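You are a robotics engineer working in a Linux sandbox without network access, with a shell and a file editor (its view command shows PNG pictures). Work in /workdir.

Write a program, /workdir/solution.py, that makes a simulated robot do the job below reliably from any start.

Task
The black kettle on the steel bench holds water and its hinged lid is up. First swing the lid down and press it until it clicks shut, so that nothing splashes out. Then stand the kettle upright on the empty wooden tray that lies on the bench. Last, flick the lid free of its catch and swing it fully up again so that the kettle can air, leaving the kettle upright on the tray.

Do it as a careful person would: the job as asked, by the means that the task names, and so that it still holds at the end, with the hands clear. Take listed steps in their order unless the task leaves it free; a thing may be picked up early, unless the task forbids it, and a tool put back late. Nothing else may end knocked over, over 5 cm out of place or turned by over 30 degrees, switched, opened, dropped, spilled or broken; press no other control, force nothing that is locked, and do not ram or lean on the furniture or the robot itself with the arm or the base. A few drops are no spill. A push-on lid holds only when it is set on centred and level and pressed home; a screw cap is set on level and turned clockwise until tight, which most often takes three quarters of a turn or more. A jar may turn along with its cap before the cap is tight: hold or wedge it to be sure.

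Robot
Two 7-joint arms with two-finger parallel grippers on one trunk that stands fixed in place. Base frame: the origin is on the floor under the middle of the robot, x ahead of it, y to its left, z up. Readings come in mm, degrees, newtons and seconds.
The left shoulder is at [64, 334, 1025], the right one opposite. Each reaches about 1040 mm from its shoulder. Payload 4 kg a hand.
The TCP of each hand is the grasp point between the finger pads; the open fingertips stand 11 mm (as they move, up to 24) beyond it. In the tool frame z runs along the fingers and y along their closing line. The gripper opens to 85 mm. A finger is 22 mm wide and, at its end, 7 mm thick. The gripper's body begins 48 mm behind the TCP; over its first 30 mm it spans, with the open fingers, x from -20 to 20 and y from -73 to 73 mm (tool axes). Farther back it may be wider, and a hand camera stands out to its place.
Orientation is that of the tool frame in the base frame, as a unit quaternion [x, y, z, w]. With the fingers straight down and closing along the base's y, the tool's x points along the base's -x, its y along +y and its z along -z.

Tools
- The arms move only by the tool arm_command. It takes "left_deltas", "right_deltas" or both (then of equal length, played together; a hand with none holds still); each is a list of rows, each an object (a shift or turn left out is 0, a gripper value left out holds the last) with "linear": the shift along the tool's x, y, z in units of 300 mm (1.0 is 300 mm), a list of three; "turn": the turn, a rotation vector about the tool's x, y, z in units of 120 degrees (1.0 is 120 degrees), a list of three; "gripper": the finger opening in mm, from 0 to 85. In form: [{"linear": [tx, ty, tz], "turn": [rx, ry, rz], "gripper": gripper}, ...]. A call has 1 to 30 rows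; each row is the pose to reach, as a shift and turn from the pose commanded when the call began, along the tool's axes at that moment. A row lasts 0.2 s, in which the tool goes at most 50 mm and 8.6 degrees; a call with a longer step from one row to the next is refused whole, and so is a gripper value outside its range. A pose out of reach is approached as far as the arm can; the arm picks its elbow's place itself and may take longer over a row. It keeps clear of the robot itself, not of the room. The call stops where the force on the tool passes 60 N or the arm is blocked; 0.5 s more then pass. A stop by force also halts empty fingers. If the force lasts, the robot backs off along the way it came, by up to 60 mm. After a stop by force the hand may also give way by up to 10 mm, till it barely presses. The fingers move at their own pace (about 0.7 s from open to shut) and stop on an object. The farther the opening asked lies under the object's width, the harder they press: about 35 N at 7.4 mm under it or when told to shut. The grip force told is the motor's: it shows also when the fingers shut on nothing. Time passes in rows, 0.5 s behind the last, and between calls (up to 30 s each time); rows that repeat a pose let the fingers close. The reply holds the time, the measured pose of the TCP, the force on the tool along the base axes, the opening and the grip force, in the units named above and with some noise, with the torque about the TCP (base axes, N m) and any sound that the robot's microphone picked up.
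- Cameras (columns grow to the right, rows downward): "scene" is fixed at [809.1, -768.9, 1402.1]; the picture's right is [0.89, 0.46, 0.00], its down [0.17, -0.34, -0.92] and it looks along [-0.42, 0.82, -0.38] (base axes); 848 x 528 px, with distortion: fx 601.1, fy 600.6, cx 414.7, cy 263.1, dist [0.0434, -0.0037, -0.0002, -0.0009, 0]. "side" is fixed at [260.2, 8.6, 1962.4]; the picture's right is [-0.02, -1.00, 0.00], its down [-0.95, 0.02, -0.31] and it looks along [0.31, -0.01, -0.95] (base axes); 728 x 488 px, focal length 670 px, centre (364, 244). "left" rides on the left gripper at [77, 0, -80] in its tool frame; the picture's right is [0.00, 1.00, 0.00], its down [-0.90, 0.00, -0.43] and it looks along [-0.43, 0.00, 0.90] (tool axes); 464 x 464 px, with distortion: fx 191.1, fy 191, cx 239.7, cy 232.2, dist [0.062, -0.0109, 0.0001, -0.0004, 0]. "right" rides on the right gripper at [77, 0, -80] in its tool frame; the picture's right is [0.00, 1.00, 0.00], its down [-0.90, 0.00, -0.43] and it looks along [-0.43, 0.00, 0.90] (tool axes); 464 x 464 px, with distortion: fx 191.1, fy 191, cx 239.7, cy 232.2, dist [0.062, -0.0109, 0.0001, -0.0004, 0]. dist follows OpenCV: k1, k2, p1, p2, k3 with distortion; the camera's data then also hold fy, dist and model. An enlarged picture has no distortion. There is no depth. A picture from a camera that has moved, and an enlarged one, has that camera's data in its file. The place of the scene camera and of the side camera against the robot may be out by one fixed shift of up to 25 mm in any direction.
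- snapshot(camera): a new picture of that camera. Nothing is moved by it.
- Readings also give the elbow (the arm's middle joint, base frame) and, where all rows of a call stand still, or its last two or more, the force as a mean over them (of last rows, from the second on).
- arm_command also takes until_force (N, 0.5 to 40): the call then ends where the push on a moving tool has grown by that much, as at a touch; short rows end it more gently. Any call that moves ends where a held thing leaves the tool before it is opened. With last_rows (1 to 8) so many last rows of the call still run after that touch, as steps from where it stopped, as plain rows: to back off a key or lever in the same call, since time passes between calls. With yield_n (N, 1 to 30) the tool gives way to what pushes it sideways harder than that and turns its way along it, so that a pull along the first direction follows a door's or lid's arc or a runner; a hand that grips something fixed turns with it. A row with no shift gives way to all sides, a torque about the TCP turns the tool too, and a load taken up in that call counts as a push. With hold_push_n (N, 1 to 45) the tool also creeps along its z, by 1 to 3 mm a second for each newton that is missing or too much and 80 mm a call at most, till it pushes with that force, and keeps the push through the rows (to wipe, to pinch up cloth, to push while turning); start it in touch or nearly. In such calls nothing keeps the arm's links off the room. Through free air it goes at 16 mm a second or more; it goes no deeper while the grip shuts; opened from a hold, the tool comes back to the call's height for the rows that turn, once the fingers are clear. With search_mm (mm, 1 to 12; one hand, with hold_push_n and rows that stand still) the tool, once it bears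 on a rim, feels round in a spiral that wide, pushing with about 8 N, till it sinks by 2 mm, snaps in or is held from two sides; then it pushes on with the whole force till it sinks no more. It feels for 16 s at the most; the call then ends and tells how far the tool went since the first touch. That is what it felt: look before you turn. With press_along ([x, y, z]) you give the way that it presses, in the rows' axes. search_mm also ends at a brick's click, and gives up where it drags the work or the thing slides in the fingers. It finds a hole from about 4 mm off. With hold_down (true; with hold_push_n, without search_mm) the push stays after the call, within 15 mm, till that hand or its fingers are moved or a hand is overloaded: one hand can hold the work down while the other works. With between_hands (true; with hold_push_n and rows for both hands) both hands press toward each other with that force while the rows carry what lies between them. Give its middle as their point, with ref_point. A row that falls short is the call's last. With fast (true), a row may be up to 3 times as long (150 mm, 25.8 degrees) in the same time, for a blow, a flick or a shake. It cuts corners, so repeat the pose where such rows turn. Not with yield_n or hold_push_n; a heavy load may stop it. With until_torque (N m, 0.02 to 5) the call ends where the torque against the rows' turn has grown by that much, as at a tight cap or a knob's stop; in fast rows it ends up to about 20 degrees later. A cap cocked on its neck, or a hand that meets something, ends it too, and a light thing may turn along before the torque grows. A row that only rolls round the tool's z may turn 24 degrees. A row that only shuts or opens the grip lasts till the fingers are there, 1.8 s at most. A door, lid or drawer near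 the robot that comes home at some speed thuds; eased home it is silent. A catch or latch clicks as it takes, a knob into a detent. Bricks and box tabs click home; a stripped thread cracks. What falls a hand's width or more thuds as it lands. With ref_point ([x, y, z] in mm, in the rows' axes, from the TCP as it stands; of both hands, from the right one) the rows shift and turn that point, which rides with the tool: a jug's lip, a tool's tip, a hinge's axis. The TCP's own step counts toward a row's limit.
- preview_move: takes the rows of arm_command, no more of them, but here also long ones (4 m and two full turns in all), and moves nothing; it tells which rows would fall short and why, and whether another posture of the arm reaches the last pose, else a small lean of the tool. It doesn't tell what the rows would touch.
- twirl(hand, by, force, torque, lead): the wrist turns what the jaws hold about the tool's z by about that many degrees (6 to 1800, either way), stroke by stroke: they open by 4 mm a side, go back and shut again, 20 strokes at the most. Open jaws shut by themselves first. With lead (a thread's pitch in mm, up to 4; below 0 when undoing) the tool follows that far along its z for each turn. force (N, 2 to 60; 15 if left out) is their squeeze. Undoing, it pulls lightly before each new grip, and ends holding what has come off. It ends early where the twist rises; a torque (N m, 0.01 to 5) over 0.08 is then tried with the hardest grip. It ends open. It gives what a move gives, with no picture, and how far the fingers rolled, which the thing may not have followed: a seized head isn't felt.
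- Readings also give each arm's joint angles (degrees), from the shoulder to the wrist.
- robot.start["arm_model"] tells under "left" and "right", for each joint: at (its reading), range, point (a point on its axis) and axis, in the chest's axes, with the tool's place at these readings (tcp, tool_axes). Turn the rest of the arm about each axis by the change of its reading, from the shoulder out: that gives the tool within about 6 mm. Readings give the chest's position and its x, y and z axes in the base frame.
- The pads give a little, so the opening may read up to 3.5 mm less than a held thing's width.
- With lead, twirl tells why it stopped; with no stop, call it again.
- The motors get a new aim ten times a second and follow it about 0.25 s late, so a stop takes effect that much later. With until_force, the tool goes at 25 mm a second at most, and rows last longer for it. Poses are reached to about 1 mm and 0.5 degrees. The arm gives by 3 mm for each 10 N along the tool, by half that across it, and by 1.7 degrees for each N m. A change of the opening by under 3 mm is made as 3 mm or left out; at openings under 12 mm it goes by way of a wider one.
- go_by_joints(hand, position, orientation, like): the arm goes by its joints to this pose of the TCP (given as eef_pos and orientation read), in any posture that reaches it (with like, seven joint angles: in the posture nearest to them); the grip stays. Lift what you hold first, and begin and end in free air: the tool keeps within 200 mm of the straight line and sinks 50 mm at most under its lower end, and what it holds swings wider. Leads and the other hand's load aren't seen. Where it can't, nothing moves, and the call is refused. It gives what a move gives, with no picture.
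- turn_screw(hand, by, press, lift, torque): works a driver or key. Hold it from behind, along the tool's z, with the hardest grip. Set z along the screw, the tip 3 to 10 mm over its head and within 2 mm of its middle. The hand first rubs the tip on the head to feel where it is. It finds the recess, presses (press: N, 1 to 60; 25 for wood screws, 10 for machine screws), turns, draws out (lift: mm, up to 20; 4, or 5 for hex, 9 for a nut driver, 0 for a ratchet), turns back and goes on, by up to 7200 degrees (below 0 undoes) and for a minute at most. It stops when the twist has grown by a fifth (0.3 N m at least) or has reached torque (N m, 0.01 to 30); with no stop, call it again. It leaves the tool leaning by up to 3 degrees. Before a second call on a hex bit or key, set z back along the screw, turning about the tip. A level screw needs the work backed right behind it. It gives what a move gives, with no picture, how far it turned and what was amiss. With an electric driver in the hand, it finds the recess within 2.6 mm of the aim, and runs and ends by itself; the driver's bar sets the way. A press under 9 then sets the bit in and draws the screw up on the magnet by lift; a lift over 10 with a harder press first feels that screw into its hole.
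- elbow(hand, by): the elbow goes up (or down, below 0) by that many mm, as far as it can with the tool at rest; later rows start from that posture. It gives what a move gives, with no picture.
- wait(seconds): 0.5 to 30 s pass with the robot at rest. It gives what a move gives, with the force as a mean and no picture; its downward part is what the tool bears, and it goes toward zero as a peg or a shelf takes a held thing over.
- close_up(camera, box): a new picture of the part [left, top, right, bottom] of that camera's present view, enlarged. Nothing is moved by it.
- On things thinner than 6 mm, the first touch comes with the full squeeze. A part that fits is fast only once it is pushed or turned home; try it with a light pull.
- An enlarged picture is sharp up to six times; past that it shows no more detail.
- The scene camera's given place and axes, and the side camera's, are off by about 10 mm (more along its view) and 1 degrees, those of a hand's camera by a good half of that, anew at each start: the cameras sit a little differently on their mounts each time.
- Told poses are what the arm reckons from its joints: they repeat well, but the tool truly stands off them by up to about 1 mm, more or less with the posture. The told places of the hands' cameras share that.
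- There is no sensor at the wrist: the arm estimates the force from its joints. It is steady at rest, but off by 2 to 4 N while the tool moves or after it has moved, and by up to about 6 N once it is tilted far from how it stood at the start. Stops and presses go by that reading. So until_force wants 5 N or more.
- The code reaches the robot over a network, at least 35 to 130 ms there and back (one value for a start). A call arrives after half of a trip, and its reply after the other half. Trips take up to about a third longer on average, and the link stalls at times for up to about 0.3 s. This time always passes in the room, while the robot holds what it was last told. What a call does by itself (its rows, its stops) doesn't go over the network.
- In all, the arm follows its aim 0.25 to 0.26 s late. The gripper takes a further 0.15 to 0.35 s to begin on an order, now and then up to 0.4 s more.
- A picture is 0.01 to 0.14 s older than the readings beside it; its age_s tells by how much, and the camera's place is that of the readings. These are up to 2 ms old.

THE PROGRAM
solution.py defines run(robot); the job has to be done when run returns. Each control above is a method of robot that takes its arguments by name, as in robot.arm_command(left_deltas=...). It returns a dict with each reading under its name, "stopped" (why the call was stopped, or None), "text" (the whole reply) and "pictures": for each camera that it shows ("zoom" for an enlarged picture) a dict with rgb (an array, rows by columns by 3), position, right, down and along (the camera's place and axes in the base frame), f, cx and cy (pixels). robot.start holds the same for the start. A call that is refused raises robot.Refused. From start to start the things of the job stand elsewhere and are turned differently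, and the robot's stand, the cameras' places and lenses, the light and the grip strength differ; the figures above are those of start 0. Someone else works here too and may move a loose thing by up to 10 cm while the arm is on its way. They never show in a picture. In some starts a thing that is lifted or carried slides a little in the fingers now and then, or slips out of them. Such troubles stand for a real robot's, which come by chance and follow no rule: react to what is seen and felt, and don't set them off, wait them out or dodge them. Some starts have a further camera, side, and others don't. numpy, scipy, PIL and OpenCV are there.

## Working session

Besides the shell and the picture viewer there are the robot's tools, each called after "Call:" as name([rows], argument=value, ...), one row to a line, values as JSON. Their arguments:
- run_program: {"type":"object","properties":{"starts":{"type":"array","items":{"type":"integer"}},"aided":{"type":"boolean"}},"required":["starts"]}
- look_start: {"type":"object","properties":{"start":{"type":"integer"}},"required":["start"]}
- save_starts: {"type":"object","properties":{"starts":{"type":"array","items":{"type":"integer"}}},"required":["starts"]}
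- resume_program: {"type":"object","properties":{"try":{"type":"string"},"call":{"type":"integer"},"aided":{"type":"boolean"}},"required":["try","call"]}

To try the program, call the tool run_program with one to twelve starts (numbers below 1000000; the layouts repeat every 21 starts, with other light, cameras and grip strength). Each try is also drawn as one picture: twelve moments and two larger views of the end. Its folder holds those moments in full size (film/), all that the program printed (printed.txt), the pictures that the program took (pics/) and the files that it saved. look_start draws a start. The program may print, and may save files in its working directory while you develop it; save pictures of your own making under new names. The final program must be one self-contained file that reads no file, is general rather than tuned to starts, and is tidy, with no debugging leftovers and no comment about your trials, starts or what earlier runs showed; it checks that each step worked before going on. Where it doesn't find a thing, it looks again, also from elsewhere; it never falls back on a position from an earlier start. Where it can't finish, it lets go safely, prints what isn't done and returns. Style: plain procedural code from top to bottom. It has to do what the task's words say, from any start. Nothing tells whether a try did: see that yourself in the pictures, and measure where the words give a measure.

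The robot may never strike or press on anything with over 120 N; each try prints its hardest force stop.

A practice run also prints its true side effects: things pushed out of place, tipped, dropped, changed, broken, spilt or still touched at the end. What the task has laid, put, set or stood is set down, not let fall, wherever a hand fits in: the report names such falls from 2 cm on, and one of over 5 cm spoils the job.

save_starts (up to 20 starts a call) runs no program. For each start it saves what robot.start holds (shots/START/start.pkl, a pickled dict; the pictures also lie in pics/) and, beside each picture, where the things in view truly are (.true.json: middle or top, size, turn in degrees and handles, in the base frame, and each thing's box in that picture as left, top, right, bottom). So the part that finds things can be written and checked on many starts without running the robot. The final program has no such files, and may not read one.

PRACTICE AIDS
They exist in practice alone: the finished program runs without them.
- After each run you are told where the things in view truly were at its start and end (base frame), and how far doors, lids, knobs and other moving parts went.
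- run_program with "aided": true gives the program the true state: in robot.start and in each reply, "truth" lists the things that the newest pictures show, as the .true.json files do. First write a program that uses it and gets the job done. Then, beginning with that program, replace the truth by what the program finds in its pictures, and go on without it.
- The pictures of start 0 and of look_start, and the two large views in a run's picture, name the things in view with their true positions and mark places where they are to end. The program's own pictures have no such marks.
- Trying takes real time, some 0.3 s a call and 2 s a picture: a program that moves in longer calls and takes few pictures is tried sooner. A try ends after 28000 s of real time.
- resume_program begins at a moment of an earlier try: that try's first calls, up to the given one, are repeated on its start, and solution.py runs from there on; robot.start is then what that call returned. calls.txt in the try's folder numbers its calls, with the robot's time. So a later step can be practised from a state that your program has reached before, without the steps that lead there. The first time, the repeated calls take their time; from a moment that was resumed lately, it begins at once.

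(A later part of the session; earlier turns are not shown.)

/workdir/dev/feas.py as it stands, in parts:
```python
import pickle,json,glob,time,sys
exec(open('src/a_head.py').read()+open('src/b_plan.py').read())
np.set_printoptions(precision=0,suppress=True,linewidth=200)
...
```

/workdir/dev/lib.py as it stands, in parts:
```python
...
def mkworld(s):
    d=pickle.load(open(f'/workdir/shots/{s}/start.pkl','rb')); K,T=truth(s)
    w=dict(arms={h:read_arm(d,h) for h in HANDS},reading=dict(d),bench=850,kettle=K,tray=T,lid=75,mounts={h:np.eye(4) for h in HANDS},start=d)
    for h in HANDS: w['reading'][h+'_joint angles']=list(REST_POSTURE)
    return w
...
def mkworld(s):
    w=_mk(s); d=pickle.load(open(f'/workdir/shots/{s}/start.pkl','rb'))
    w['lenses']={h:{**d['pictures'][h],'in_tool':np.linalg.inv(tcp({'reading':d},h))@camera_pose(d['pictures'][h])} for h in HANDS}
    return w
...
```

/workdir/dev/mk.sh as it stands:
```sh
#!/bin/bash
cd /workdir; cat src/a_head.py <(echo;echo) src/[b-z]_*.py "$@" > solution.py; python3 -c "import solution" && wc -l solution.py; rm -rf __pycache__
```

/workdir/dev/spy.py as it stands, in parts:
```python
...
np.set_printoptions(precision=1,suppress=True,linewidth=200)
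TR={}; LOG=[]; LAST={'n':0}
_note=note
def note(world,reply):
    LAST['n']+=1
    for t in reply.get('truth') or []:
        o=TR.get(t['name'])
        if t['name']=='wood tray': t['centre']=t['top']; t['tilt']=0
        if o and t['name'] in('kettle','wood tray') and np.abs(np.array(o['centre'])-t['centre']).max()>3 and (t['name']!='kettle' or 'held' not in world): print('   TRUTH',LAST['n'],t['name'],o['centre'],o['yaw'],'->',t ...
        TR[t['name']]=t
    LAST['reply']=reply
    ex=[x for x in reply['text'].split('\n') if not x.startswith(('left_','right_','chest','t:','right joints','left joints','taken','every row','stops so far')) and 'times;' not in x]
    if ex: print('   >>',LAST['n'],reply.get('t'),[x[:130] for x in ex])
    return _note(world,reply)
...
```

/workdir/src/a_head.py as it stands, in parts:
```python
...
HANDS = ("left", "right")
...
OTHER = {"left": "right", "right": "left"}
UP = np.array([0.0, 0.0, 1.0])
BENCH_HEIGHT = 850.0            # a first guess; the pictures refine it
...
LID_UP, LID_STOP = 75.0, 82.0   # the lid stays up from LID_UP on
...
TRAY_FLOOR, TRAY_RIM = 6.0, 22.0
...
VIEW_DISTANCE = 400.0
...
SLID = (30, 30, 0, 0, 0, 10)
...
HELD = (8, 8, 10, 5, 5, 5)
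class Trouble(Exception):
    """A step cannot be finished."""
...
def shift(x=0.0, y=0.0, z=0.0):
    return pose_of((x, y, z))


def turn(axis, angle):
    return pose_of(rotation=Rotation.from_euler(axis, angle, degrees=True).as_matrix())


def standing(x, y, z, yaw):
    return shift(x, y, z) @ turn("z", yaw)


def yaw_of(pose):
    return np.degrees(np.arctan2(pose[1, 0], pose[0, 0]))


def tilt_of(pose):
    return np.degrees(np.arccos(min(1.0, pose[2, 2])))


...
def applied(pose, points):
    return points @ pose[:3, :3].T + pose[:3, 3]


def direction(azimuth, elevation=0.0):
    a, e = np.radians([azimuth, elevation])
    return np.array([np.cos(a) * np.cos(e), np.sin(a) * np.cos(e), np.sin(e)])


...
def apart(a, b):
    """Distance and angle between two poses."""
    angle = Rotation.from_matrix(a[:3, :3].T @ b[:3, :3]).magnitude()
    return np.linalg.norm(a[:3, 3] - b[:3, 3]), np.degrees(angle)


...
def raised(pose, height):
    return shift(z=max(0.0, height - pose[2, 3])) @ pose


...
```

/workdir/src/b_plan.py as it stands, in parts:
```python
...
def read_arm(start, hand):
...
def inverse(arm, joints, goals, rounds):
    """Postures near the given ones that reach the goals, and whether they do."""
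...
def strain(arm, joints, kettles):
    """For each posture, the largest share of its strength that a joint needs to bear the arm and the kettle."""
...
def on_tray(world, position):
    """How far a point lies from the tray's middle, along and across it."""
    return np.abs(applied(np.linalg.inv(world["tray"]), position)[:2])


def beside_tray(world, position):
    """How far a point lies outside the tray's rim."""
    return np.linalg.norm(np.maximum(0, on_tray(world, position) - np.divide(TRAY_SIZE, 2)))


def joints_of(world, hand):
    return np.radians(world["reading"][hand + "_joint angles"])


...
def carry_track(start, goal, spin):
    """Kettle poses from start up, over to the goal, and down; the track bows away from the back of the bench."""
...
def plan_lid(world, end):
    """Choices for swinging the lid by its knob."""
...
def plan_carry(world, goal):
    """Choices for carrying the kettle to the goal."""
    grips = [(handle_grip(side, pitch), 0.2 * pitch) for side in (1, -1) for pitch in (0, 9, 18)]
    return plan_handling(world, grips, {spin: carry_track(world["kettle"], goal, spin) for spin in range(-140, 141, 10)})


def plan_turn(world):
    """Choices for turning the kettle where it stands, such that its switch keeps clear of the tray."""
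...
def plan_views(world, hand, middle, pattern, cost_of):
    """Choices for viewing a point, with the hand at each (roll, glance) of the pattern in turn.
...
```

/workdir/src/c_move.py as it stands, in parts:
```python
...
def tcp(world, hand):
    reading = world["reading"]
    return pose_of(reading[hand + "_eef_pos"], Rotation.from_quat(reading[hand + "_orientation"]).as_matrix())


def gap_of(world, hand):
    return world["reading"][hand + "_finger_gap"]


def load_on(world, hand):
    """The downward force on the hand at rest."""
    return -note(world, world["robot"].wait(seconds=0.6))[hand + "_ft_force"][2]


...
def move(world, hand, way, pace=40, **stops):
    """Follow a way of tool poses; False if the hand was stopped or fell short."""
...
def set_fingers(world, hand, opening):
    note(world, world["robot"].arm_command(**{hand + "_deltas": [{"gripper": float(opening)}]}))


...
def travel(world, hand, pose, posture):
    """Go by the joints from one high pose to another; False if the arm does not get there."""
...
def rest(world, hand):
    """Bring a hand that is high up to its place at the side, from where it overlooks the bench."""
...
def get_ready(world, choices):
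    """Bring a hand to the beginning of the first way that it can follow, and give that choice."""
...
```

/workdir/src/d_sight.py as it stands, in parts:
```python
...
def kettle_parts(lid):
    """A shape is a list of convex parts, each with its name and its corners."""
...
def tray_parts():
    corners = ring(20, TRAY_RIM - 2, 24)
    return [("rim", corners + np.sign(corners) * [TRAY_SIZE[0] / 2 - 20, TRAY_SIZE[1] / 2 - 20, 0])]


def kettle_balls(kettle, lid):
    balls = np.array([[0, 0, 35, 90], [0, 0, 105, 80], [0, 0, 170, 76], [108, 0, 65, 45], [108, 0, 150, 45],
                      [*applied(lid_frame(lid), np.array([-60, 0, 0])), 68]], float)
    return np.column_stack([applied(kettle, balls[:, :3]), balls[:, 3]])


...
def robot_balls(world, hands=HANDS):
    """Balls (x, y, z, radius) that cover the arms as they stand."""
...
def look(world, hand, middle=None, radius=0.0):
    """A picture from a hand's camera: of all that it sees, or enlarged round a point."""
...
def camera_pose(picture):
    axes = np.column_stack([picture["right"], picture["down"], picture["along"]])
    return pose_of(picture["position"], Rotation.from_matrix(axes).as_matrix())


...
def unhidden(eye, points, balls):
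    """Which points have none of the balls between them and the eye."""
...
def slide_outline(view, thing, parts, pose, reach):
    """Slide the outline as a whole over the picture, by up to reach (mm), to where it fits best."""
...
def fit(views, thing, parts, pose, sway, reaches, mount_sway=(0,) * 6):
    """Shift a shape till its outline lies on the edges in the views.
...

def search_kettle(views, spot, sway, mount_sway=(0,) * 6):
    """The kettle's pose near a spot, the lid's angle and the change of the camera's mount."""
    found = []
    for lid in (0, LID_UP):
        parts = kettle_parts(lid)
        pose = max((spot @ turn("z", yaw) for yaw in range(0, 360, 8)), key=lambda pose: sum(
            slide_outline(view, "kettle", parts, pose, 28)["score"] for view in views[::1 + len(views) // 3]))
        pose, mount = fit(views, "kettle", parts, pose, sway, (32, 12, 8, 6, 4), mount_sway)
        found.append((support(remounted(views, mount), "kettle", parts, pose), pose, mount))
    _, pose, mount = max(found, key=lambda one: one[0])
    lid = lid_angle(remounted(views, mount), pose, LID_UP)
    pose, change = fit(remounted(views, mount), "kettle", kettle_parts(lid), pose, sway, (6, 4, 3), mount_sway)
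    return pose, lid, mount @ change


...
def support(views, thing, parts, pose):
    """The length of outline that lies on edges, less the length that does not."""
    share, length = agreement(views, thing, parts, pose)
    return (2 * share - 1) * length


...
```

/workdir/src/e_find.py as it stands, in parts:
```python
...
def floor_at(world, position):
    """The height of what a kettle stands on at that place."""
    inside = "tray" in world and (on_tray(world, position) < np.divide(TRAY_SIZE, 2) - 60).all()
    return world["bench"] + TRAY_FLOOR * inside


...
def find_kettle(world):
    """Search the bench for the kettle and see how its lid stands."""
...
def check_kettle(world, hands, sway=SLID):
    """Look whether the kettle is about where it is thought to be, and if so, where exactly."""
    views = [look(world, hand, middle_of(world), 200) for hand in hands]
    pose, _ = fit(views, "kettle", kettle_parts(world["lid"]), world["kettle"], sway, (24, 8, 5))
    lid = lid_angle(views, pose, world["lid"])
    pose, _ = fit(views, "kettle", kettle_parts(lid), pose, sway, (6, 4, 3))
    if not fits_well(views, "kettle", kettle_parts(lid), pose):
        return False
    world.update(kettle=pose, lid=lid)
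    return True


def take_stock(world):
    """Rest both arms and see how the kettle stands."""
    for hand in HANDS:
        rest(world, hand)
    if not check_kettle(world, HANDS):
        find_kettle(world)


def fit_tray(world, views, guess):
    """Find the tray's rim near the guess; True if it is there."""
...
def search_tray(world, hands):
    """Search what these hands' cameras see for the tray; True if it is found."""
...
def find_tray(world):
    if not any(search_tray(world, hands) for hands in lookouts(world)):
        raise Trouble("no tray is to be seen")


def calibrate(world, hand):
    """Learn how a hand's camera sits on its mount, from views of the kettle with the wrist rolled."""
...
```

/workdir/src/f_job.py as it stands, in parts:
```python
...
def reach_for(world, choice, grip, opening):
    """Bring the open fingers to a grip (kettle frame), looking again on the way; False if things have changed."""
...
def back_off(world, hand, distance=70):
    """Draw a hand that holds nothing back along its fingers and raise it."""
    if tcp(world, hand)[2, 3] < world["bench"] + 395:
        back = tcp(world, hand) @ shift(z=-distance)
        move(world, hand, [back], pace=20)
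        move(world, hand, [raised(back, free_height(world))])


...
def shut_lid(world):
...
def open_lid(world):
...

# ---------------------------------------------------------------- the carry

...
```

```bash
cd /workdir; cat $(ls -d runs/* | tail -1)/printed.txt | cut -c1-200
```

```text
   start [633.0, -275.0, 948.0] -101.0 tilt 0 foot 850.0
turn right 13.635191664017082 [-0.8  0.  -0.6]
   at [633.0, -275.0, 948.0] -101.0 tilt 0 foot 850.0 49.9 0.0 [1.6, -1.8, -0.9] [0.28, 0.25, 0.01] None
   shut [633.0, -275.0, 948.0] -101.0 tilt 0 foot 850.0 23.8 43.1 [0.5, -1.0, -0.9] [0.12, 0.01, -0.23] None
   half [618.0, -266.0, 948.0] -136.0 tilt 0 foot 850.0 23.8 43.1 [0.0, -4.7, 0.4] [0.38, -0.09, 0.38] None
   turned [610.0, -244.0, 948.0] 179.0 tilt 0 foot 850.0 23.8 42.8 [-3.1, -1.9, -3.3] [-0.13, -0.05, -0.13] None
   wanted [ 607.5 -243.5  850. ] 179.0
   free [610.0, -244.0, 948.0] 179.0 tilt 0 foot 850.0 49.9 0.0 [2.2, -2.6, 0.1] [0.4, 0.28, 0.21] None
trial -1 0 40 right 12
   at [610.0, -244.0, 948.0] 179.0 tilt 0 foot 850.0 69.8 0.1 [0.3, -3.1, -1.0] [0.06, 0.31, -0.24] None
   shut [609.0, -243.0, 950.0] 179.0 tilt 2 foot 847.0 44.9 32.4 [-3.5, -1.4, -0.1] [-0.01, 1.61, -0.56] None
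   up [611.0, -241.0, 1004.0] 179.0 tilt 6 foot 894.0 44.9 26.2 [0.2, -1.7, -16.8] [0.18, 2.03, -0.34] None
   moved [610.0, -241.0, 1000.0] 179.0 tilt 4 foot 894.0 45.2 28.3 [0.1, -3.0, -16.0] [0.0, 1.89, -0.36] None
   down [610.0, -241.0, 951.0] 179.0 tilt 4 foot 845.0 45.2 27.3 [-1.5, -2.2, -14.5] [-0.07, 1.87, -0.81] None
   free [609.0, -241.0, 948.0] 179.0 tilt 0 foot 850.0 71.0 0.1 [0.5, -3.0, -0.8] [0.04, 0.26, -0.4] None
trial -1 9 40 right 10
   at [609.0, -241.0, 948.0] 179.0 tilt 0 foot 850.0 71.0 0.1 [-0.6, -1.2, -1.3] [0.13, 0.18, -0.36] None
   shut [609.0, -241.0, 950.0] 179.0 tilt 3 foot 846.0 44.5 26.5 [-0.9, -2.8, -0.8] [0.26, 1.62, -0.29] None
   up [609.0, -240.0, 1006.0] 179.0 tilt 7 foot 895.0 44.5 25.9 [0.7, -2.7, -15.4] [0.18, 1.92, -0.2] None
   moved [610.0, -241.0, 998.0] 179.0 tilt 4 foot 892.0 44.9 27.5 [-1.0, -3.3, -17.2] [0.53, 1.81, -0.52] None
   down [610.0, -241.0, 951.0] 179.0 tilt 4 foot 845.0 44.9 27.9 [0.3, -2.7, -15.4] [0.07, 1.92, -0.37] None
   free [610.0, -241.0, 948.0] 179.0 tilt 0 foot 850.0 69.8 0.1 [-0.5, -3.2, -2.3] [0.34, 0.18, -0.54] None
trial -1 18 40 right 7
   at [610.0, -241.0, 948.0] 179.0 tilt 0 foot 850.0 69.8 0.0 [0.4, -3.6, -0.7] [0.33, 0.29, -0.28] None
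   shut [610.0, -242.0, 950.0] 178.0 tilt 3 foot 847.0 44.1 17.9 [0.7, -2.7, -6.3] [0.32, 1.49, -0.35] None
   up [609.0, -242.0, 1002.0] 178.0 tilt 6 foot 892.0 45.2 28.1 [-0.4, -2.9, -15.4] [0.26, 1.87, -0.52] None
   moved [611.0, -240.0, 996.0] 179.0 tilt 4 foot 890.0 45.2 27.0 [-0.6, -2.9, -15.5] [0.22, 1.82, -0.58] None
   down [610.0, -242.0, 951.0] 177.0 tilt 4 foot 844.0 45.2 27.1 [0.2, -3.7, -9.9] [0.23, 1.65, -0.21] None
   free [611.0, -242.0, 948.0] 178.0 tilt 0 foot 850.0 70.6 0.0 [0.3, -2.3, -1.4] [0.2, 0.25, -0.51] None
trial -1 24 40 right 5
   at [611.0, -242.0, 948.0] 178.0 tilt 0 foot 850.0 70.6 0.0 [0.4, -3.4, -1.2] [0.36, 0.16, -0.3] None
   shut [611.0, -244.0, 950.0] 176.0 tilt 3 foot 845.0 43.3 21.1 [-2.8, -2.2, -0.6] [0.11, 1.52, -0.51] None
   up [611.0, -242.0, 1004.0] 177.0 tilt 7 foot 893.0 44.9 23.6 [-1.2, -2.1, -16.7] [0.35, 1.84, -0.48] None
   moved [612.0, -243.0, 997.0] 176.0 tilt 4 foot 891.0 45.2 24.8 [-0.6, -1.2, -15.9] [0.21, 1.79, -0.41] None
   down [611.0, -243.0, 951.0] 176.0 tilt 5 foot 844.0 45.2 24.6 [-1.6, -2.9, -9.3] [0.18, 1.68, -0.22] None
   free [612.0, -243.0, 948.0] 176.0 tilt 0 foot 850.0 70.6 0.0 [1.3, -2.1, -2.5] [0.47, 0.25, -0.36] None
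trial 1 18 38 left 7
   at [612.0, -243.0, 948.0] 176.0 tilt 0 foot 850.0 70.6 0.1 [-4.2, 1.9, 2.5] [0.22, -0.24, 0.32] None
   shut [611.0, -241.0, 951.0] 179.0 tilt 5 foot 844.0 42.1 28.7 [-7.0, 1.8, 1.9] [0.2, 1.22, 0.28] None
   up [613.0, -243.0, 1009.0] 178.0 tilt 8 foot 895.0 43.3 26.4 [-2.9, 2.4, -12.9] [0.35, 1.63, 0.06] None
   moved [612.0, -241.0, 1001.0] 179.0 tilt 6 foot 891.0 43.7 28.2 [-6.1, 2.7, -15.3] [-0.16, 1.47, 0.37] None
   down [613.0, -241.0, 952.0] 178.0 tilt 5 foot 843.0 43.7 27.8 [-4.1, 1.8, -11.8] [0.41, 1.42, 0.16] None
   free [613.0, -242.0, 948.0] 177.0 tilt 0 foot 850.0 69.8 0.1 [-3.5, 1.1, -0.1] [-0.13, -0.23, 0.02] None
trial 1 9 42 left 13
   at [613.0, -242.0, 948.0] 177.0 tilt 0 foot 850.0 69.8 0.0 [-4.5, 0.8, 2.0] [0.11, -0.05, 0.34] None
   shut [612.0, -242.0, 948.0] 178.0 tilt 0 foot 849.0 46.8 23.4 [-7.0, 2.9, -2.0] [-0.14, 1.02, 0.5] None
   up [611.0, -244.0, 1000.0] 177.0 tilt 5 foot 894.0 46.8 23.3 [-2.9, 1.6, -13.6] [0.19, 1.61, -0.02] None
   moved [612.0, -243.0, 995.0] 177.0 tilt 2 foot 893.0 47.2 25.0 [-3.7, 0.0, -12.2] [0.44, 1.49, 0.21] None
   down [612.0, -244.0, 950.0] 177.0 tilt 2 foot 847.0 47.2 24.7 [-3.7, 1.5, -10.6] [0.3, 1.5, 0.24] None
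   free [613.0, -243.0, 948.0] 177.0 tilt 0 foot 850.0 70.6 0.1 [-2.6, 0.6, 0.1] [-0.13, -0.13, 0.0] None
```

```bash
cd /workdir; python3 - <<'E'
p='src/f_job.py'; s=open(p).read()
a=s.index('# ---------------------------------------------------------------- the carry')
s=s[:a]+'''# ---------------------------------------------------------------- choosing how to move the kettle

def tray_middle(world):
    return world["tray"][:3, 3] + TRAY_FLOOR * UP


def stopover(world):
    """The free place on the bench that both hands reach most easily."""
    nearest = min(world["kettle"][0, 3], world["tray"][0, 3], 575)
    places = np.array([(nearest + x, y, world["bench"]) for x in (0, 40, 80) for y in range(-340, 341, 20)])
    clear = [beside_tray(world, place) > 140 for place in places]
    reach = np.max([np.linalg.norm(places - arm["points"][1], axis=1) for arm in world["arms"].values()], axis=0)
    return places[np.where(clear, reach, np.inf).argmin()]


def looking_ahead(world, choices, plan_next):
    """Rate choices for moving the kettle together with the step that is to follow; best first."""
    later, best = {}, np.inf
    for choice in choices:
        if choice["spin"] not in later and choice["cost"] + 8 < best and len(later) < 12:
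            following = plan_next({**world, "kettle": choice["track"][-1]})
            later[choice["spin"]] = following[0]["cost"] if following else np.inf
            best = min(best, choice["cost"] + later[choice["spin"]])
    rated = [{**choice, "cost": choice["cost"] + later.get(choice["spin"], np.inf)} for choice in choices]
    return sorted((choice for choice in rated if choice["cost"] < np.inf), key=lambda choice: choice["cost"])


def plan_onto_tray(world):
    return plan_carry(world, tray_middle(world))


def next_moves(world):
    """Yields ways to get the kettle on towards the tray, the more direct first, each as an action and its choices."""
    direct = looking_ahead(world, plan_onto_tray(world), lambda there: plan_lid(there, LID_STOP))
    yield carry, [choice for choice in direct if choice["cost"] < 24]
    turns = plan_turn(world)
    limit = direct[0]["cost"] if direct else np.inf
    yield turn_round, [choice for choice in looking_ahead(world, turns, plan_onto_tray) if choice["cost"] < limit]
    yield carry, direct
    place = stopover(world)
    yield carry, looking_ahead(world, plan_carry(world, place), plan_onto_tray)
    yield turn_round, looking_ahead(world, turns, lambda there: plan_carry(there, place))


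# ---------------------------------------------------------------- moving the kettle

def turn_round(world, choice):
    """Pinch the handle from above and turn the kettle where it stands."""
    hand = choice["hand"]
    print("DEV turn", hand, choice["spin"], round(choice["cost"], 1), choice["grip"][:3, 2])
    if reach_for(world, choice, choice["grip"], 50):
        set_fingers(world, hand, 0)
        print("DEV top gap", gap_of(world, hand), world["reading"][hand + "_grip_force"])
        if 19 < gap_of(world, hand) < 28:
            hold = np.linalg.inv(world["kettle"]) @ tcp(world, hand)
            angles = np.linspace(0, choice["spin"], 19)[1:]
            move(world, hand, [world["kettle"] @ turn("z", angle) @ hold for angle in angles], pace=30)
            world["kettle"] = world["kettle"] @ turn("z", choice["spin"])
        set_fingers(world, hand, 50)
    back_off(world, hand)


def carry_to(world, poses, pace=18):
    """Move the kettle that is being held through these poses."""
    hand, in_hand = world["hold"]["hand"], world["hold"]["kettle"]
    done = move(world, hand, [pose @ np.linalg.inv(in_hand) for pose in poses], pace)
    world["kettle"] = tcp(world, hand) @ in_hand
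    return done


def borne(world):
    """How much of the kettle's weight the hand bears."""
    return load_on(world, world["hold"]["hand"]) - world["hold"]["empty"]


def hangs_well(world):
    """Whether the hand still bears the kettle, about upright; pictures tell how it hangs in the fingers."""
    hold = world["hold"]
    hand, load = hold["hand"], borne(world)
    world["kettle"] = tcp(world, hand) @ hold["kettle"]
    seen = check_kettle(world, HANDS, HELD)
    print("DEV load", round(load, 1), "gap", gap_of(world, hand), seen, np.array(apart(hold["kettle"], np.linalg.inv(tcp(world, hand)) @ world["kettle"])),
          "z", round(world["kettle"][2, 3] - 850), "strain", 100 * strain(world["arms"][hand], joints_of(world, hand)[None], world["kettle"][None]))
    hold["kettle"] = np.linalg.inv(tcp(world, hand)) @ world["kettle"]
    return load > 7 and tilt_of(world["kettle"]) < 10


def can_carry_to(world, place):
    """Whether the arm, as it stands, can bring the kettle over a place near by."""
    hand, in_hand = world["hold"]["hand"], world["hold"]["kettle"]
    arm, kettle = world["arms"][hand], raised(place, world["kettle"][2, 3])
    joints, reached = inverse(arm, joints_of(world, hand)[None], (kettle @ np.linalg.inv(in_hand))[None], 8)
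    return reached[0] and strain(arm, joints, kettle[None])[0] < 0.975


def watch_tray(world, hand):
    """Look with the free hand where the tray lies now; True if it is found."""
    middle = world["tray"][:3, 3]
    if fit_tray(world, [look(world, hand, middle, 300)], world["tray"]):
        return True
    corners = tray_parts()[0][1][::6]
    rim = applied(world["tray"], np.linspace(corners, np.roll(corners, 1, axis=0), 8).reshape(-1, 3))
    balls = np.vstack([robot_balls(world, [OTHER[hand]]), kettle_balls(world["kettle"], 0)])

    def hidden(azimuth, elevation):
        return 30 * np.mean(~unhidden(middle + VIEW_DISTANCE * direction(azimuth, elevation), rim, balls))

    for choice in plan_views(world, hand, middle + 100 * UP, [(0, 0)], hidden)[:3]:
        if travel(world, hand, choice["way"][0], choice["posture"]):
            break
    return fit_tray(world, [look(world, hand, middle, 300)], world["tray"]) or search_tray(world, [hand])


def free_place(world, track):
    """The place on the track, clear of the tray, that lies nearest to the kettle."""
    pose = min([track[0]] + [pose for pose in track if beside_tray(world, pose[:3, 3]) > 130],
               key=lambda pose: apart(pose, world["kettle"])[0])
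    return standing(*pose[:2, 3], floor_at(world, pose[:3, 3]), yaw_of(pose))


def set_down(world, place):
    """Lower the kettle onto a place till the hand bears it no more, and let go."""
    hand = world["hold"]["hand"]
    if borne(world) > 7:
        carry_to(world, [raised(place, world["kettle"][2, 3])])
        carry_to(world, [shift(z=-2) @ place], pace=5)
    for _ in range(20):
        load = borne(world)
        print("DEV down", round(load, 1))
        if load < 4 or not move(world, hand, [shift(z=-2.5) @ tcp(world, hand)]):
            break
    set_fingers(world, hand, 70)
    x, y, _ = position = world["kettle"][:3, 3]
    world.update(kettle=standing(x, y, floor_at(world, position), yaw_of(world["kettle"])), hold=None)


def carry(world, choice):
    """Carry the kettle by its handle along the choice's track; where that goes wrong, it is set down on the way."""
    hand, goal = choice["hand"], choice["track"][-1]
    print("DEV carry", hand, choice["spin"], round(choice["cost"], 1), choice["grip"][:3, 2], goal[:3, 3])
    if reach_for(world, choice, choice["grip"], 70):
        empty = load_on(world, hand)
        set_fingers(world, hand, 42)
        print("DEV handle gap", gap_of(world, hand), world["reading"][hand + "_grip_force"])
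        world["hold"] = {"hand": hand, "empty": empty, "kettle": np.linalg.inv(tcp(world, hand)) @ world["kettle"]}
        track = carry_track(world["kettle"], goal[:3, 3], choice["spin"])
        going = 43.5 < gap_of(world, hand) < 58
        for part, pace in ((track[1:2], 8), (track[2:5], 18), (track[5:-1], 18)):
            going = going and carry_to(world, part, pace) & hangs_well(world)
        if going and goal[2, 3] > world["bench"]:
            going = watch_tray(world, OTHER[hand]) and hangs_well(world)
            goal = standing(*tray_middle(world), yaw_of(track[-1]))
        if not (going and can_carry_to(world, goal)):
            print("DEV ABORT")
        set_down(world, goal if going and can_carry_to(world, goal) else free_place(world, track))
    back_off(world, hand, 65)


def stands_on_tray(world):
    """Look at kettle and tray: whether the one stands flat on the other's floor."""
    find_tray(world)
    return (on_tray(world, world["kettle"][:3, 3]) < [70, 16]).all()


def put_on_tray(world):
    for _ in range(8):
        if stands_on_tray(world):
            return
        if world["lid"]:
            shut_lid(world)
        for action, choices in next_moves(world):
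            choice = get_ready(world, choices)
            if choice:
                action(world, choice)
                break
        take_stock(world)
    raise Trouble("the kettle could not be brought onto the tray")


# ---------------------------------------------------------------- the job

def run(robot):
    start = robot.start
    world = {"robot": robot, "reading": start, "clicks": 0, "bench": BENCH_HEIGHT, "lid": LID_UP, "hold": None,
             "kettle": shift(600, 0, BENCH_HEIGHT),
             "arms": {hand: read_arm(start, hand) for hand in HANDS}, "mounts": {hand: np.eye(4) for hand in HANDS}}
    world["lenses"] = {hand: {**start["pictures"][hand], "in_tool": np.linalg.inv(tcp(world, hand))
                              @ camera_pose(start["pictures"][hand])} for hand in HANDS}
    try:
        for hand in HANDS:
            move(world, hand, [raised(tcp(world, hand), world["bench"] + 385)])
        find_kettle(world)
        for hand in HANDS:
            rest(world, OTHER[hand])
            calibrate(world, hand)
        shut_lid(world)
        put_on_tray(world)
        open_lid(world)
        print("Done.")
    except Trouble as trouble:
        print("Not done:", trouble)
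'''
open(p,'w').write(s)
p='src/b_plan.py'; s=open(p).read()
s=s.replace("0.2 * pitch) for side in (1, -1) for pitch in (0, 9, 18)]","0.15 * pitch) for side in (1, -1) for pitch in (0, 10, 20)]")
open(p,'w').write(s)
p='src/d_sight.py'; s=open(p).read()
s=s.replace('''        pose = max((spot @ turn("z", yaw) for yaw in range(0, 360, 8)), key=lambda pose: sum(
            slide_outline(view, "kettle", parts, pose, 28)["score"] for view in views[::1 + len(views) // 3]))
        pose, mount = fit(views, "kettle", parts, pose, sway, (32, 12, 8, 6, 4), mount_sway)
''','''        pose, mount = fit(views, "kettle", parts, best_turn(views, parts, spot), sway, (32, 12, 8, 6, 4), mount_sway)
''')
s=s.replace('''def search_kettle(''','''def best_turn(views, parts, spot):
    """The pose, turned about the spot's upright axis, in which the kettle's outline fits best."""
    return max((spot @ turn("z", yaw) for yaw in range(0, 360, 8)), key=lambda pose: sum(
        slide_outline(view, "kettle", parts, pose, 28)["score"] for view in views[::1 + len(views) // 3]))


def search_kettle(''')
open(p,'w').write(s)
p='src/e_find.py'; s=open(p).read()
s=s.replace('''    pose, _ = fit(views, "kettle", kettle_parts(world["lid"]), world["kettle"], sway, (24, 8, 5))
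''','''    parts = kettle_parts(world["lid"])
    pose, _ = fit(views, "kettle", parts, world["kettle"], sway, (24, 8, 5))
    if sway == SLID:
        turned, _ = fit(views, "kettle", parts, best_turn(views, parts, pose), sway, (24, 8, 5))
        if support(views, "kettle", parts, turned) > support(views, "kettle", parts, pose) + 80:
            pose = turned
''')
open(p,'w').write(s)
p='dev/spy.py'; s=open(p).read()
s=s.replace("'held' not in world","not world.get('hold')")
open(p,'w').write(s)
E
cat > dev/q6.py <<'E'
exec(open('/workdir/dev/lib.py').read())
def seq(w):
    out=[]
    for i in range(4):
        for act,ch in next_moves(w):
            if ch: break
        else: return out+['NONE']
        c=ch[0]; z=c['grip'][:3,2]
        out.append(f"{act.__name__} {c['hand'][0]} spin {c['spin']} cost {c['cost']:.0f} p{-np.degrees(np.arcsin(z[2])):.0f}")
        w['kettle']=c['track'][-1]
        if w['kettle'][2,3]>851: return out
    return out+['LOOP']
if __name__=='__main__':
  for s in map(int,sys.argv[1:]):
    w=mkworld(s); t=time.time(); l=plan_lid(w,0); w['lid']=0
    print(s,'lid',round(l[0]['cost']) if l else None,seq(w),f'{time.time()-t:.0f}s',flush=True)
E
(python3 dev/q6.py 0 1 2 3 4 5 6 7 8 9 10 > /tmp/a.txt &) ; python3 dev/q6.py 11 12 13 14 15 16 17 18 19 20 > /tmp/b.txt; sleep 15; cat /tmp/a.txt /tmp/b.txt
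```

```text
0 lid 3 ['carry r spin 100 cost 19 p20'] 2s
1 lid 4 ['carry r spin 80 cost 24 p20'] 3s
2 lid 6 ['carry l spin 0 cost 11 p20'] 2s
3 lid 5 ['carry l spin 50 cost 14 p20'] 2s
4 lid 2 ['turn_round r spin -40 cost 14 p65', 'carry l spin 60 cost 14 p20'] 5s
5 lid 1 ['turn_round r spin -80 cost 22 p40', 'carry l spin 0 cost 11 p20'] 5s
6 lid 2 ['carry r spin 0 cost 16 p20'] 1s
7 lid 2 ['carry r spin 60 cost 24 p20'] 2s
8 lid 7 ['carry r spin 0 cost 14 p10'] 1s
9 lid 3 ['carry r spin -70 cost 26 p20', 'carry l spin 30 cost 13 p20'] 5s
10 lid 1 ['carry r spin 20 cost 19 p20'] 1s
11 lid 7 ['carry r spin 10 cost 8 p10'] 1s
12 lid 3 ['turn_round r spin 60 cost 22 p90', 'carry l spin 30 cost 18 p20'] 5s
13 lid 2 ['carry r spin -40 cost 27 p20', 'carry l spin 40 cost 15 p20'] 5s
14 lid 3 ['carry r spin 70 cost 15 p20'] 2s
15 lid 6 ['carry l spin 10 cost 13 p10'] 2s
16 lid 1 ['carry r spin 20 cost 19 p20'] 2s
17 lid 8 ['carry r spin 0 cost 15 p20'] 2s
18 lid 3 ['carry r spin 30 cost 14 p20'] 2s
19 lid 3 ['carry r spin 80 cost 17 p20'] 2s
20 lid 6 ['carry l spin 40 cost 15 p20'] 2s
```

```bash
cd /workdir; python3 - <<'E'
p='dev/spy.py'; s=open(p).read()
s=s.replace("TR={}; LOG=[]","""import builtins
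_LOGF=[]
def print(*a,**k):
    if not _LOGF: _LOGF.append(open('log.txt','w'))
    builtins.print(*a,file=_LOGF[0],flush=True)
    if str(a[0]).startswith(('Done','Not done')): builtins.print(*a)
TR={}; LOG=[]""")
open(p,'w').write(s)
E
cat > dev/sum.sh <<'E'
#!/bin/bash
# short view of a run's logs
for d in /workdir/runs/$1_*; do echo "== $(basename $d)"; grep -hE "TRUTH|BAD|ABORT|DEV (turn|carry|refused|not ready|handle gap|load)|stopped|out of reach|thud|Done|Not done|tray . False" $d/log.txt | grep -vE "changed by as much|find_ b BAD" | cut -c1-${2:-150}; done
E
chmod +x dev/sum.sh; dev/mk.sh dev/spy.py
```

```text
1280 solution.py
```

Call:
run_program(starts=[1,2,3,4,5,6,7,12], aided=true)

```text
start 1: the program ran to its end; ended at 211 s after 130 calls; force stops 0; side effects: none; picture: runs/018_start1/film.png
truly, at the start (base frame, mm): kettle lid middle [572.0, -258.0, 1105.0], turned to 74.9 degrees (shut 0.0, open 82.0); kettle middle [569.0, -273.0, 948.0], turned 77.0 degrees; wood tray top [676.0, 215.0, 856.0], turned -99.0 degrees
truly, at the end (base frame, mm): kettle lid middle [627.0, 235.0, 1112.0], turned to 81.9 degrees (shut 0.0, open 82.0); kettle middle [647.0, 227.0, 954.0], turned 156.0 degrees; wood tray top [676.0, 215.0, 856.0], turned -99.0 degrees
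truly, parts that move: kettle lid turns from 0 (shut) to 82 (open) degrees: 74.9 at the start, -0 to 82 on the way, 81.9 at the end; kettle switch turns from 0 (shut) to 14 (open) degrees: 0 at the start, 0 to 0 on the way, 0 at the end; middle bench drawer slides from 0 (shut) to 340 (open) mm: 0 at the start, 0 to 0 on the way, 0 at the end; left bench drawer slides from 0 (shut) to 340 (open) mm: 0 at the start, 0 to 0 on the way, 0 at the end; left box clip turns from 0 (shut) to 198 (open) degrees: 197 at the start, 197 to 197 on the way, 197 at the end
Done.

start 2: the program ran to its end; ended at 193 s after 128 calls; force stops 0; side effects: none; picture: runs/018_start2/film.png
truly, at the start (base frame, mm): kettle lid middle [587.0, -211.0, 1105.0], turned to 74.9 degrees (shut 0.0, open 82.0); kettle middle [602.0, -211.0, 948.0], turned 177.0 degrees; wood tray top [587.0, 151.0, 856.0], turned 22.0 degrees; wooden tray middle [587.0, 151.0, 861.0], turned 22.0 degrees
truly, at the end (base frame, mm): kettle lid middle [538.0, 157.0, 1112.0], turned to 82.0 degrees (shut 0.0, open 82.0); kettle middle [560.0, 157.0, 954.0], turned 178.0 degrees; wood tray top [587.0, 151.0, 856.0], turned 22.0 degrees
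truly, parts that move: kettle lid turns from 0 (shut) to 82 (open) degrees: 74.9 at the start, -0 to 82 on the way, 82 at the end; kettle switch turns from 0 (shut) to 14 (open) degrees: 0 at the start, 0 to 0 on the way, 0 at the end; middle bench drawer slides from 0 (shut) to 340 (open) mm: 0 at the start, 0 to 0 on the way, 0 at the end; right box clip turns from 0 (shut) to 198 (open) degrees: 197 at the start, 197 to 197 on the way, 197 at the end; left box clip turns from 0 (shut) to 198 (open) degrees: 197 at the start, 197 to 197 on the way, 197 at the end
Done.

start 3: the program ran to its end; ended at 192 s after 128 calls; force stops 0; side effects: none; picture: runs/018_start3/film.png
truly, at the start (base frame, mm): kettle lid middle [586.0, -175.0, 1105.0], turned to 74.9 degrees (shut 0.0, open 82.0); kettle middle [598.0, -166.0, 948.0], turned -143.0 degrees; wood tray top [536.0, 80.0, 856.0], turned -179.0 degrees; wooden tray middle [536.0, 80.0, 861.0], turned -179.0 degrees; kettle switch middle [521.0, -103.0, 872.0], turned to 0.0 degrees (shut 0.0, open 14.0)
truly, at the end (base frame, mm): kettle lid middle [534.0, 27.0, 1112.0], turned to 82.0 degrees (shut 0.0, open 82.0); kettle middle [535.0, 49.0, 954.0], turned -94.0 degrees; wood tray top [536.0, 80.0, 856.0], turned -179.0 degrees
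truly, parts that move: kettle lid turns from 0 (shut) to 82 (open) degrees: 74.9 at the start, 0 to 82 on the way, 82 at the end; kettle switch turns from 0 (shut) to 14 (open) degrees: 0 at the start, 0 to 0 on the way, 0 at the end; middle bench drawer slides from 0 (shut) to 340 (open) mm: 0 at the start, 0 to 0 on the way, 0 at the end; right box clip turns from 0 (shut) to 198 (open) degrees: 197 at the start, 197 to 197 on the way, 197 at the end
Done.

start 4: the program ran to its end; ended at 222 s after 151 calls; force stops 0; side effects: none; picture: runs/018_start4/film.png
truly, at the start (base frame, mm): kettle lid middle [616.0, -191.0, 1105.0], turned to 74.9 degrees (shut 0.0, open 82.0); kettle middle [619.0, -177.0, 948.0], turned -104.0 degrees; wood tray top [590.0, 172.0, 856.0], turned -21.0 degrees; kettle switch middle [519.0, -178.0, 872.0], turned to 0.0 degrees (shut 0.0, open 14.0)
truly, at the end (base frame, mm): kettle lid middle [540.0, 187.0, 1112.0], turned to 82.0 degrees (shut 0.0, open 82.0); kettle middle [562.0, 182.0, 954.0], turned 166.0 degrees; wood tray top [590.0, 172.0, 856.0], turned -21.0 degrees
truly, parts that move: kettle lid turns from 0 (shut) to 82 (open) degrees: 74.9 at the start, 0 to 82 on the way, 82 at the end; kettle switch turns from 0 (shut) to 14 (open) degrees: 0 at the start, 0 to 0 on the way, 0 at the end; middle bench drawer slides from 0 (shut) to 340 (open) mm: 0 at the start, 0 to 0 on the way, 0 at the end; right box clip turns from 0 (shut) to 198 (open) degrees: 197 at the start, 197 to 197 on the way, 197 at the end; left box clip turns from 0 (shut) to 198 (open) degrees: 197 at the start, 197 to 197 on the way, 197 at the end
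Done.

start 5: the program ran to its end; ended at 245 s after 168 calls; force stops 0; side effects: none; picture: runs/018_start5/film.png
truly, at the start (base frame, mm): kettle lid middle [631.0, -290.0, 1105.0], turned to 74.9 degrees (shut 0.0, open 82.0); kettle middle [633.0, -275.0, 948.0], turned -101.0 degrees; wood tray top [632.0, 157.0, 856.0], turned 67.0 degrees; kettle switch middle [534.0, -281.0, 872.0], turned to 0.0 degrees (shut 0.0, open 14.0)
truly, at the end (base frame, mm): kettle lid middle [577.0, 156.0, 1112.0], turned to 82.0 degrees (shut 0.0, open 82.0); kettle middle [599.0, 155.0, 954.0], turned 177.0 degrees; wood tray top [632.0, 157.0, 856.0], turned 67.0 degrees
truly, parts that move: kettle lid turns from 0 (shut) to 82 (open) degrees: 74.9 at the start, -0 to 82 on the way, 82 at the end; kettle switch turns from 0 (shut) to 14 (open) degrees: 0 at the start, 0 to 0 on the way, 0 at the end; middle bench drawer slides from 0 (shut) to 340 (open) mm: 0 at the start, 0 to 0 on the way, 0 at the end
Done.

start 6: the program ran to its end; ended at 191 s after 128 calls; force stops 0; side effects: none; picture: runs/018_start6/film.png
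truly, at the start (base frame, mm): kettle lid middle [609.0, -142.0, 1105.0], turned to 74.9 degrees (shut 0.0, open 82.0); kettle middle [597.0, -133.0, 948.0], turned -39.0 degrees; wood tray top [524.0, 306.0, 856.0], turned -17.0 degrees; kettle switch middle [556.0, -223.0, 872.0], turned to 0.0 degrees (shut 0.0, open 14.0)
truly, at the end (base frame, mm): kettle lid middle [564.0, 273.0, 1112.0], turned to 81.9 degrees (shut 0.0, open 82.0); kettle middle [547.0, 286.0, 954.0], turned -39.0 degrees; wood tray top [524.0, 306.0, 856.0], turned -17.0 degrees
truly, parts that move: kettle lid turns from 0 (shut) to 82 (open) degrees: 74.9 at the start, -0 to 82 on the way, 81.9 at the end; kettle switch turns from 0 (shut) to 14 (open) degrees: 0 at the start, 0 to 0 on the way, 0 at the end; right box clip turns from 0 (shut) to 198 (open) degrees: 197 at the start, 197 to 197 on the way, 197 at the end; middle bench drawer slides from 0 (shut) to 340 (open) mm: 0 at the start, 0 to 0 on the way, 0 at the end; left box clip turns from 0 (shut) to 198 (open) degrees: 197 at the start, 197 to 197 on the way, 197 at the end
Done.

start 7: the program ran to its end; ended at 209 s after 126 calls; force stops 0; side effects: none; picture: runs/018_start7/film.png
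truly, at the start (base frame, mm): kettle lid middle [731.0, -324.0, 1105.0], turned to 74.9 degrees (shut 0.0, open 82.0); kettle middle [739.0, -312.0, 948.0], turned -125.0 degrees; wood tray top [632.0, 230.0, 856.0], turned -51.0 degrees
truly, at the end (base frame, mm): kettle lid middle [655.0, 180.0, 1112.0], turned to 81.9 degrees (shut 0.0, open 82.0); kettle middle [644.0, 199.0, 954.0], turned -60.0 degrees; wood tray top [632.0, 230.0, 856.0], turned -51.0 degrees
truly, parts that move: kettle lid turns from 0 (shut) to 82 (open) degrees: 74.9 at the start, -0 to 82 on the way, 81.9 at the end; kettle switch turns from 0 (shut) to 14 (open) degrees: 0 at the start, 0 to 0 on the way, 0 at the end; middle bench drawer slides from 0 (shut) to 340 (open) mm: 0 at the start, 0 to 0 on the way, 0 at the end; right box clip turns from 0 (shut) to 198 (open) degrees: 197 at the start, 197 to 197 on the way, 197 at the end; left box clip turns from 0 (shut) to 198 (open) degrees: 197 at the start, 197 to 197 on the way, 197 at the end
Done.

start 12: the program ran to its end; ended at 275 s after 208 calls; force stops 0; side effects: none; picture: runs/018_start12/film.png
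truly, at the start (base frame, mm): kettle lid middle [496.0, -321.0, 1105.0], turned to 74.9 degrees (shut 0.0, open 82.0); kettle middle [498.0, -336.0, 948.0], turned 94.0 degrees; wood tray top [693.0, 292.0, 856.0], turned -173.0 degrees; wooden tray middle [693.0, 292.0, 861.0], turned -173.0 degrees
truly, at the end (base frame, mm): kettle lid middle [499.0, -363.0, 1049.0], turned to -0.0 degrees (shut 0.0, open 82.0); kettle middle [498.0, -335.0, 948.0], turned 94.0 degrees; wood tray top [693.0, 292.0, 856.0], turned -173.0 degrees
truly, parts that move: kettle lid turns from 0 (shut) to 82 (open) degrees: 74.9 at the start, -0 to 75 on the way, -0 at the end; kettle switch turns from 0 (shut) to 14 (open) degrees: 0 at the start, 0 to 0 on the way, 0 at the end; middle bench drawer slides from 0 (shut) to 340 (open) mm: 0 at the start, 0 to 0 on the way, 0 at the end
Not done: the kettle could not be brought onto the tray
```

```bash
cd /workdir; dev/sum.sh 018
```

```text
== 018_start1
DEV carry right 80 23.9 [ 0.  -0.9 -0.3] [675.4 216.3 856. ]
DEV handle gap 48.0 14.6
DEV load 15.0 gap 48.8 True [4.8 2.3] z 42 strain [84.3]
DEV load 14.2 gap 48.8 True [3.8 2.1] z 49 strain [79.3]
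DEV load 13.9 gap 49.5 True [8.1 1.7] z 37 strain [90.2]
DEV load 14.2 gap 49.5 True [0.2 0.1] z 37 strain [90.2]
Done.
== 018_start12
DEV not ready 0 right
DEV not ready 1 right
DEV turn right 60 20.6 [-0.  0. -1.]
  76 check r BAD 0.59/696 h0.86/189 err [-2.1  0.9  0. ] 0.5 tilt 0/0 lid -0.0
DEV turn right 60 20.5 [-0.  0. -1.]
  94 check r BAD 0.60/678 h0.84/192 err [-1.9  1.1  0. ] 0.6 tilt 0/0 lid -0.0
DEV turn right 60 20.6 [-0.  0. -1.]
  112 check r BAD 0.61/693 h0.78/195 err [-1.9  1.4  0. ] 0.6 tilt 0/0 lid -0.0
DEV turn right 60 20.5 [-0.  0. -1.]
  130 check r BAD 0.59/672 h0.79/183 err [-2.   0.9  0. ] 0.5 tilt 0/0 lid -0.0
DEV turn right 60 20.5 [-0.  0. -1.]
DEV turn right 60 20.4 [-0.  0. -1.]
  166 check r BAD 0.62/672 h0.86/192 err [-2.  1. -0.] 0.6 tilt 0/0 lid -0.0
DEV turn right 60 20.5 [-0.  0. -1.]
DEV turn right 60 20.5 [-0.  0. -1.]
Not done: the kettle could not be brought onto the tray
== 018_start2
DEV carry left 0 11.2 [ 0.   0.9 -0.3] [585.2 154.5 856. ]
DEV handle gap 47.3 21.3
DEV load 15.1 gap 47.3 True [1.7 0.6] z 51 strain [81.8]
DEV load 12.9 gap 47.6 True [12.5  4.1] z 34 strain [61.3]
DEV load 13.7 gap 47.6 True [10.4  3.5] z 43 strain [58.3]
DEV load 13.7 gap 47.6 True [0.5 0.1] z 42 strain [58.2]
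Done.
== 018_start3
DEV carry left 50 13.8 [ 0.   0.9 -0.3] [532.7  82.  856. ]
DEV handle gap 48.0 13.7
DEV load 15.4 gap 49.5 True [6.8 1.9] z 43 strain [82.2]
DEV load 14.0 gap 49.5 True [5.6 2.6] z 47 strain [79.7]
DEV load 14.4 gap 49.5 True [1.4 0.8] z 46 strain [78.6]
DEV load 14.6 gap 49.5 True [0.6 0.2] z 46 strain [78.6]
Done.
== 018_start4
DEV turn right -100 13.9 [-0.4  0.  -0.9]
   TRUTH 75 kettle [619.0, -177.0, 948.0] -103.0 -> [596.0, -156.0, 948.0] -164.0 0
   TRUTH 76 kettle [596.0, -156.0, 948.0] -164.0 -> [597.0, -134.0, 948.0] 157.0 0
DEV carry left 10 11.3 [ 0.   0.9 -0.3] [589.  172.1 856. ]
DEV handle gap 46.1 28.5
DEV load 14.4 gap 46.1 True [4.5 1.8] z 52 strain [85.3]
DEV load 15.0 gap 45.1 True [10.6  2.7] z 35 strain [77.9]
DEV load 14.6 gap 45.6 True [0.8 0.4] z 46 strain [79.1]
DEV load 14.6 gap 45.6 True [0.2 0.1] z 46 strain [79.1]
Done.
== 018_start5
DEV turn right -80 22.1 [-0.8  0.  -0.6]
   TRUTH 75 kettle [633.0, -275.0, 948.0] -101.0 -> [606.0, -243.0, 948.0] 179.0 0
DEV carry left 0 11.4 [ 0.   0.9 -0.3] [629.4 157.7 856. ]
   TRUTH 99 kettle [606.0, -243.0, 948.0] 179.0 -> [602.0, -243.0, 950.0] 180.0 3
DEV handle gap 46.0 20.4
DEV load 14.4 gap 46.8 True [1.9 1.6] z 46 strain [84.2]
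DEV load 12.4 gap 46.8 True [2.  0.8] z 48 strain [62.9]
DEV load 14.3 gap 46.8 True [3.4 0.7] z 45 strain [67.8]
DEV load 14.2 gap 46.8 True [0.1 0.1] z 45 strain [67.8]
  140 check r BAD 0.62/504 h0.96/171 err [-3.5  1.5  0. ] -0.7 tilt 0/0 lid -0.0
Done.
== 018_start6
  10 find_ r BAD 0.59/1338 h0.84/453 err [-18.1  -6.8   0. ] -3.5 tilt 0/0 lid 74.9
DEV carry right 0 15.9 [ 0.   0.9 -0.3] [524.  306.5 856. ]
   TRUTH 75 kettle [598.0, -133.0, 948.0] -39.0 -> [601.0, -137.0, 949.0] -38.0 2
DEV handle gap 45.6 20.3
DEV load 15.1 gap 45.6 True [4.5 1.8] z 51 strain [53.2]
DEV load 13.4 gap 46.0 True [3.8 1.1] z 46 strain [57.2]
DEV load 14.6 gap 46.0 True [2.7 1.4] z 41 strain [86.7]
DEV load 14.6 gap 46.0 True [0.4 0.1] z 41 strain [86.6]
Done.
== 018_start7
DEV carry right 60 23.6 [ 0.   0.9 -0.3] [630.2 227.1 856. ]
DEV handle gap 47.2 21.8
DEV load 15.3 gap 47.2 True [7.1 1.1] z 52 strain [79.3]
DEV load 14.9 gap 49.2 True [20.6  7.5] z 28 strain [69.8]
DEV load 14.5 gap 49.2 True [13.4  4.7] z 41 strain [86.4]
DEV load 14.6 gap 49.2 True [0.4 0.4] z 41 strain [86.4]
Done.
```

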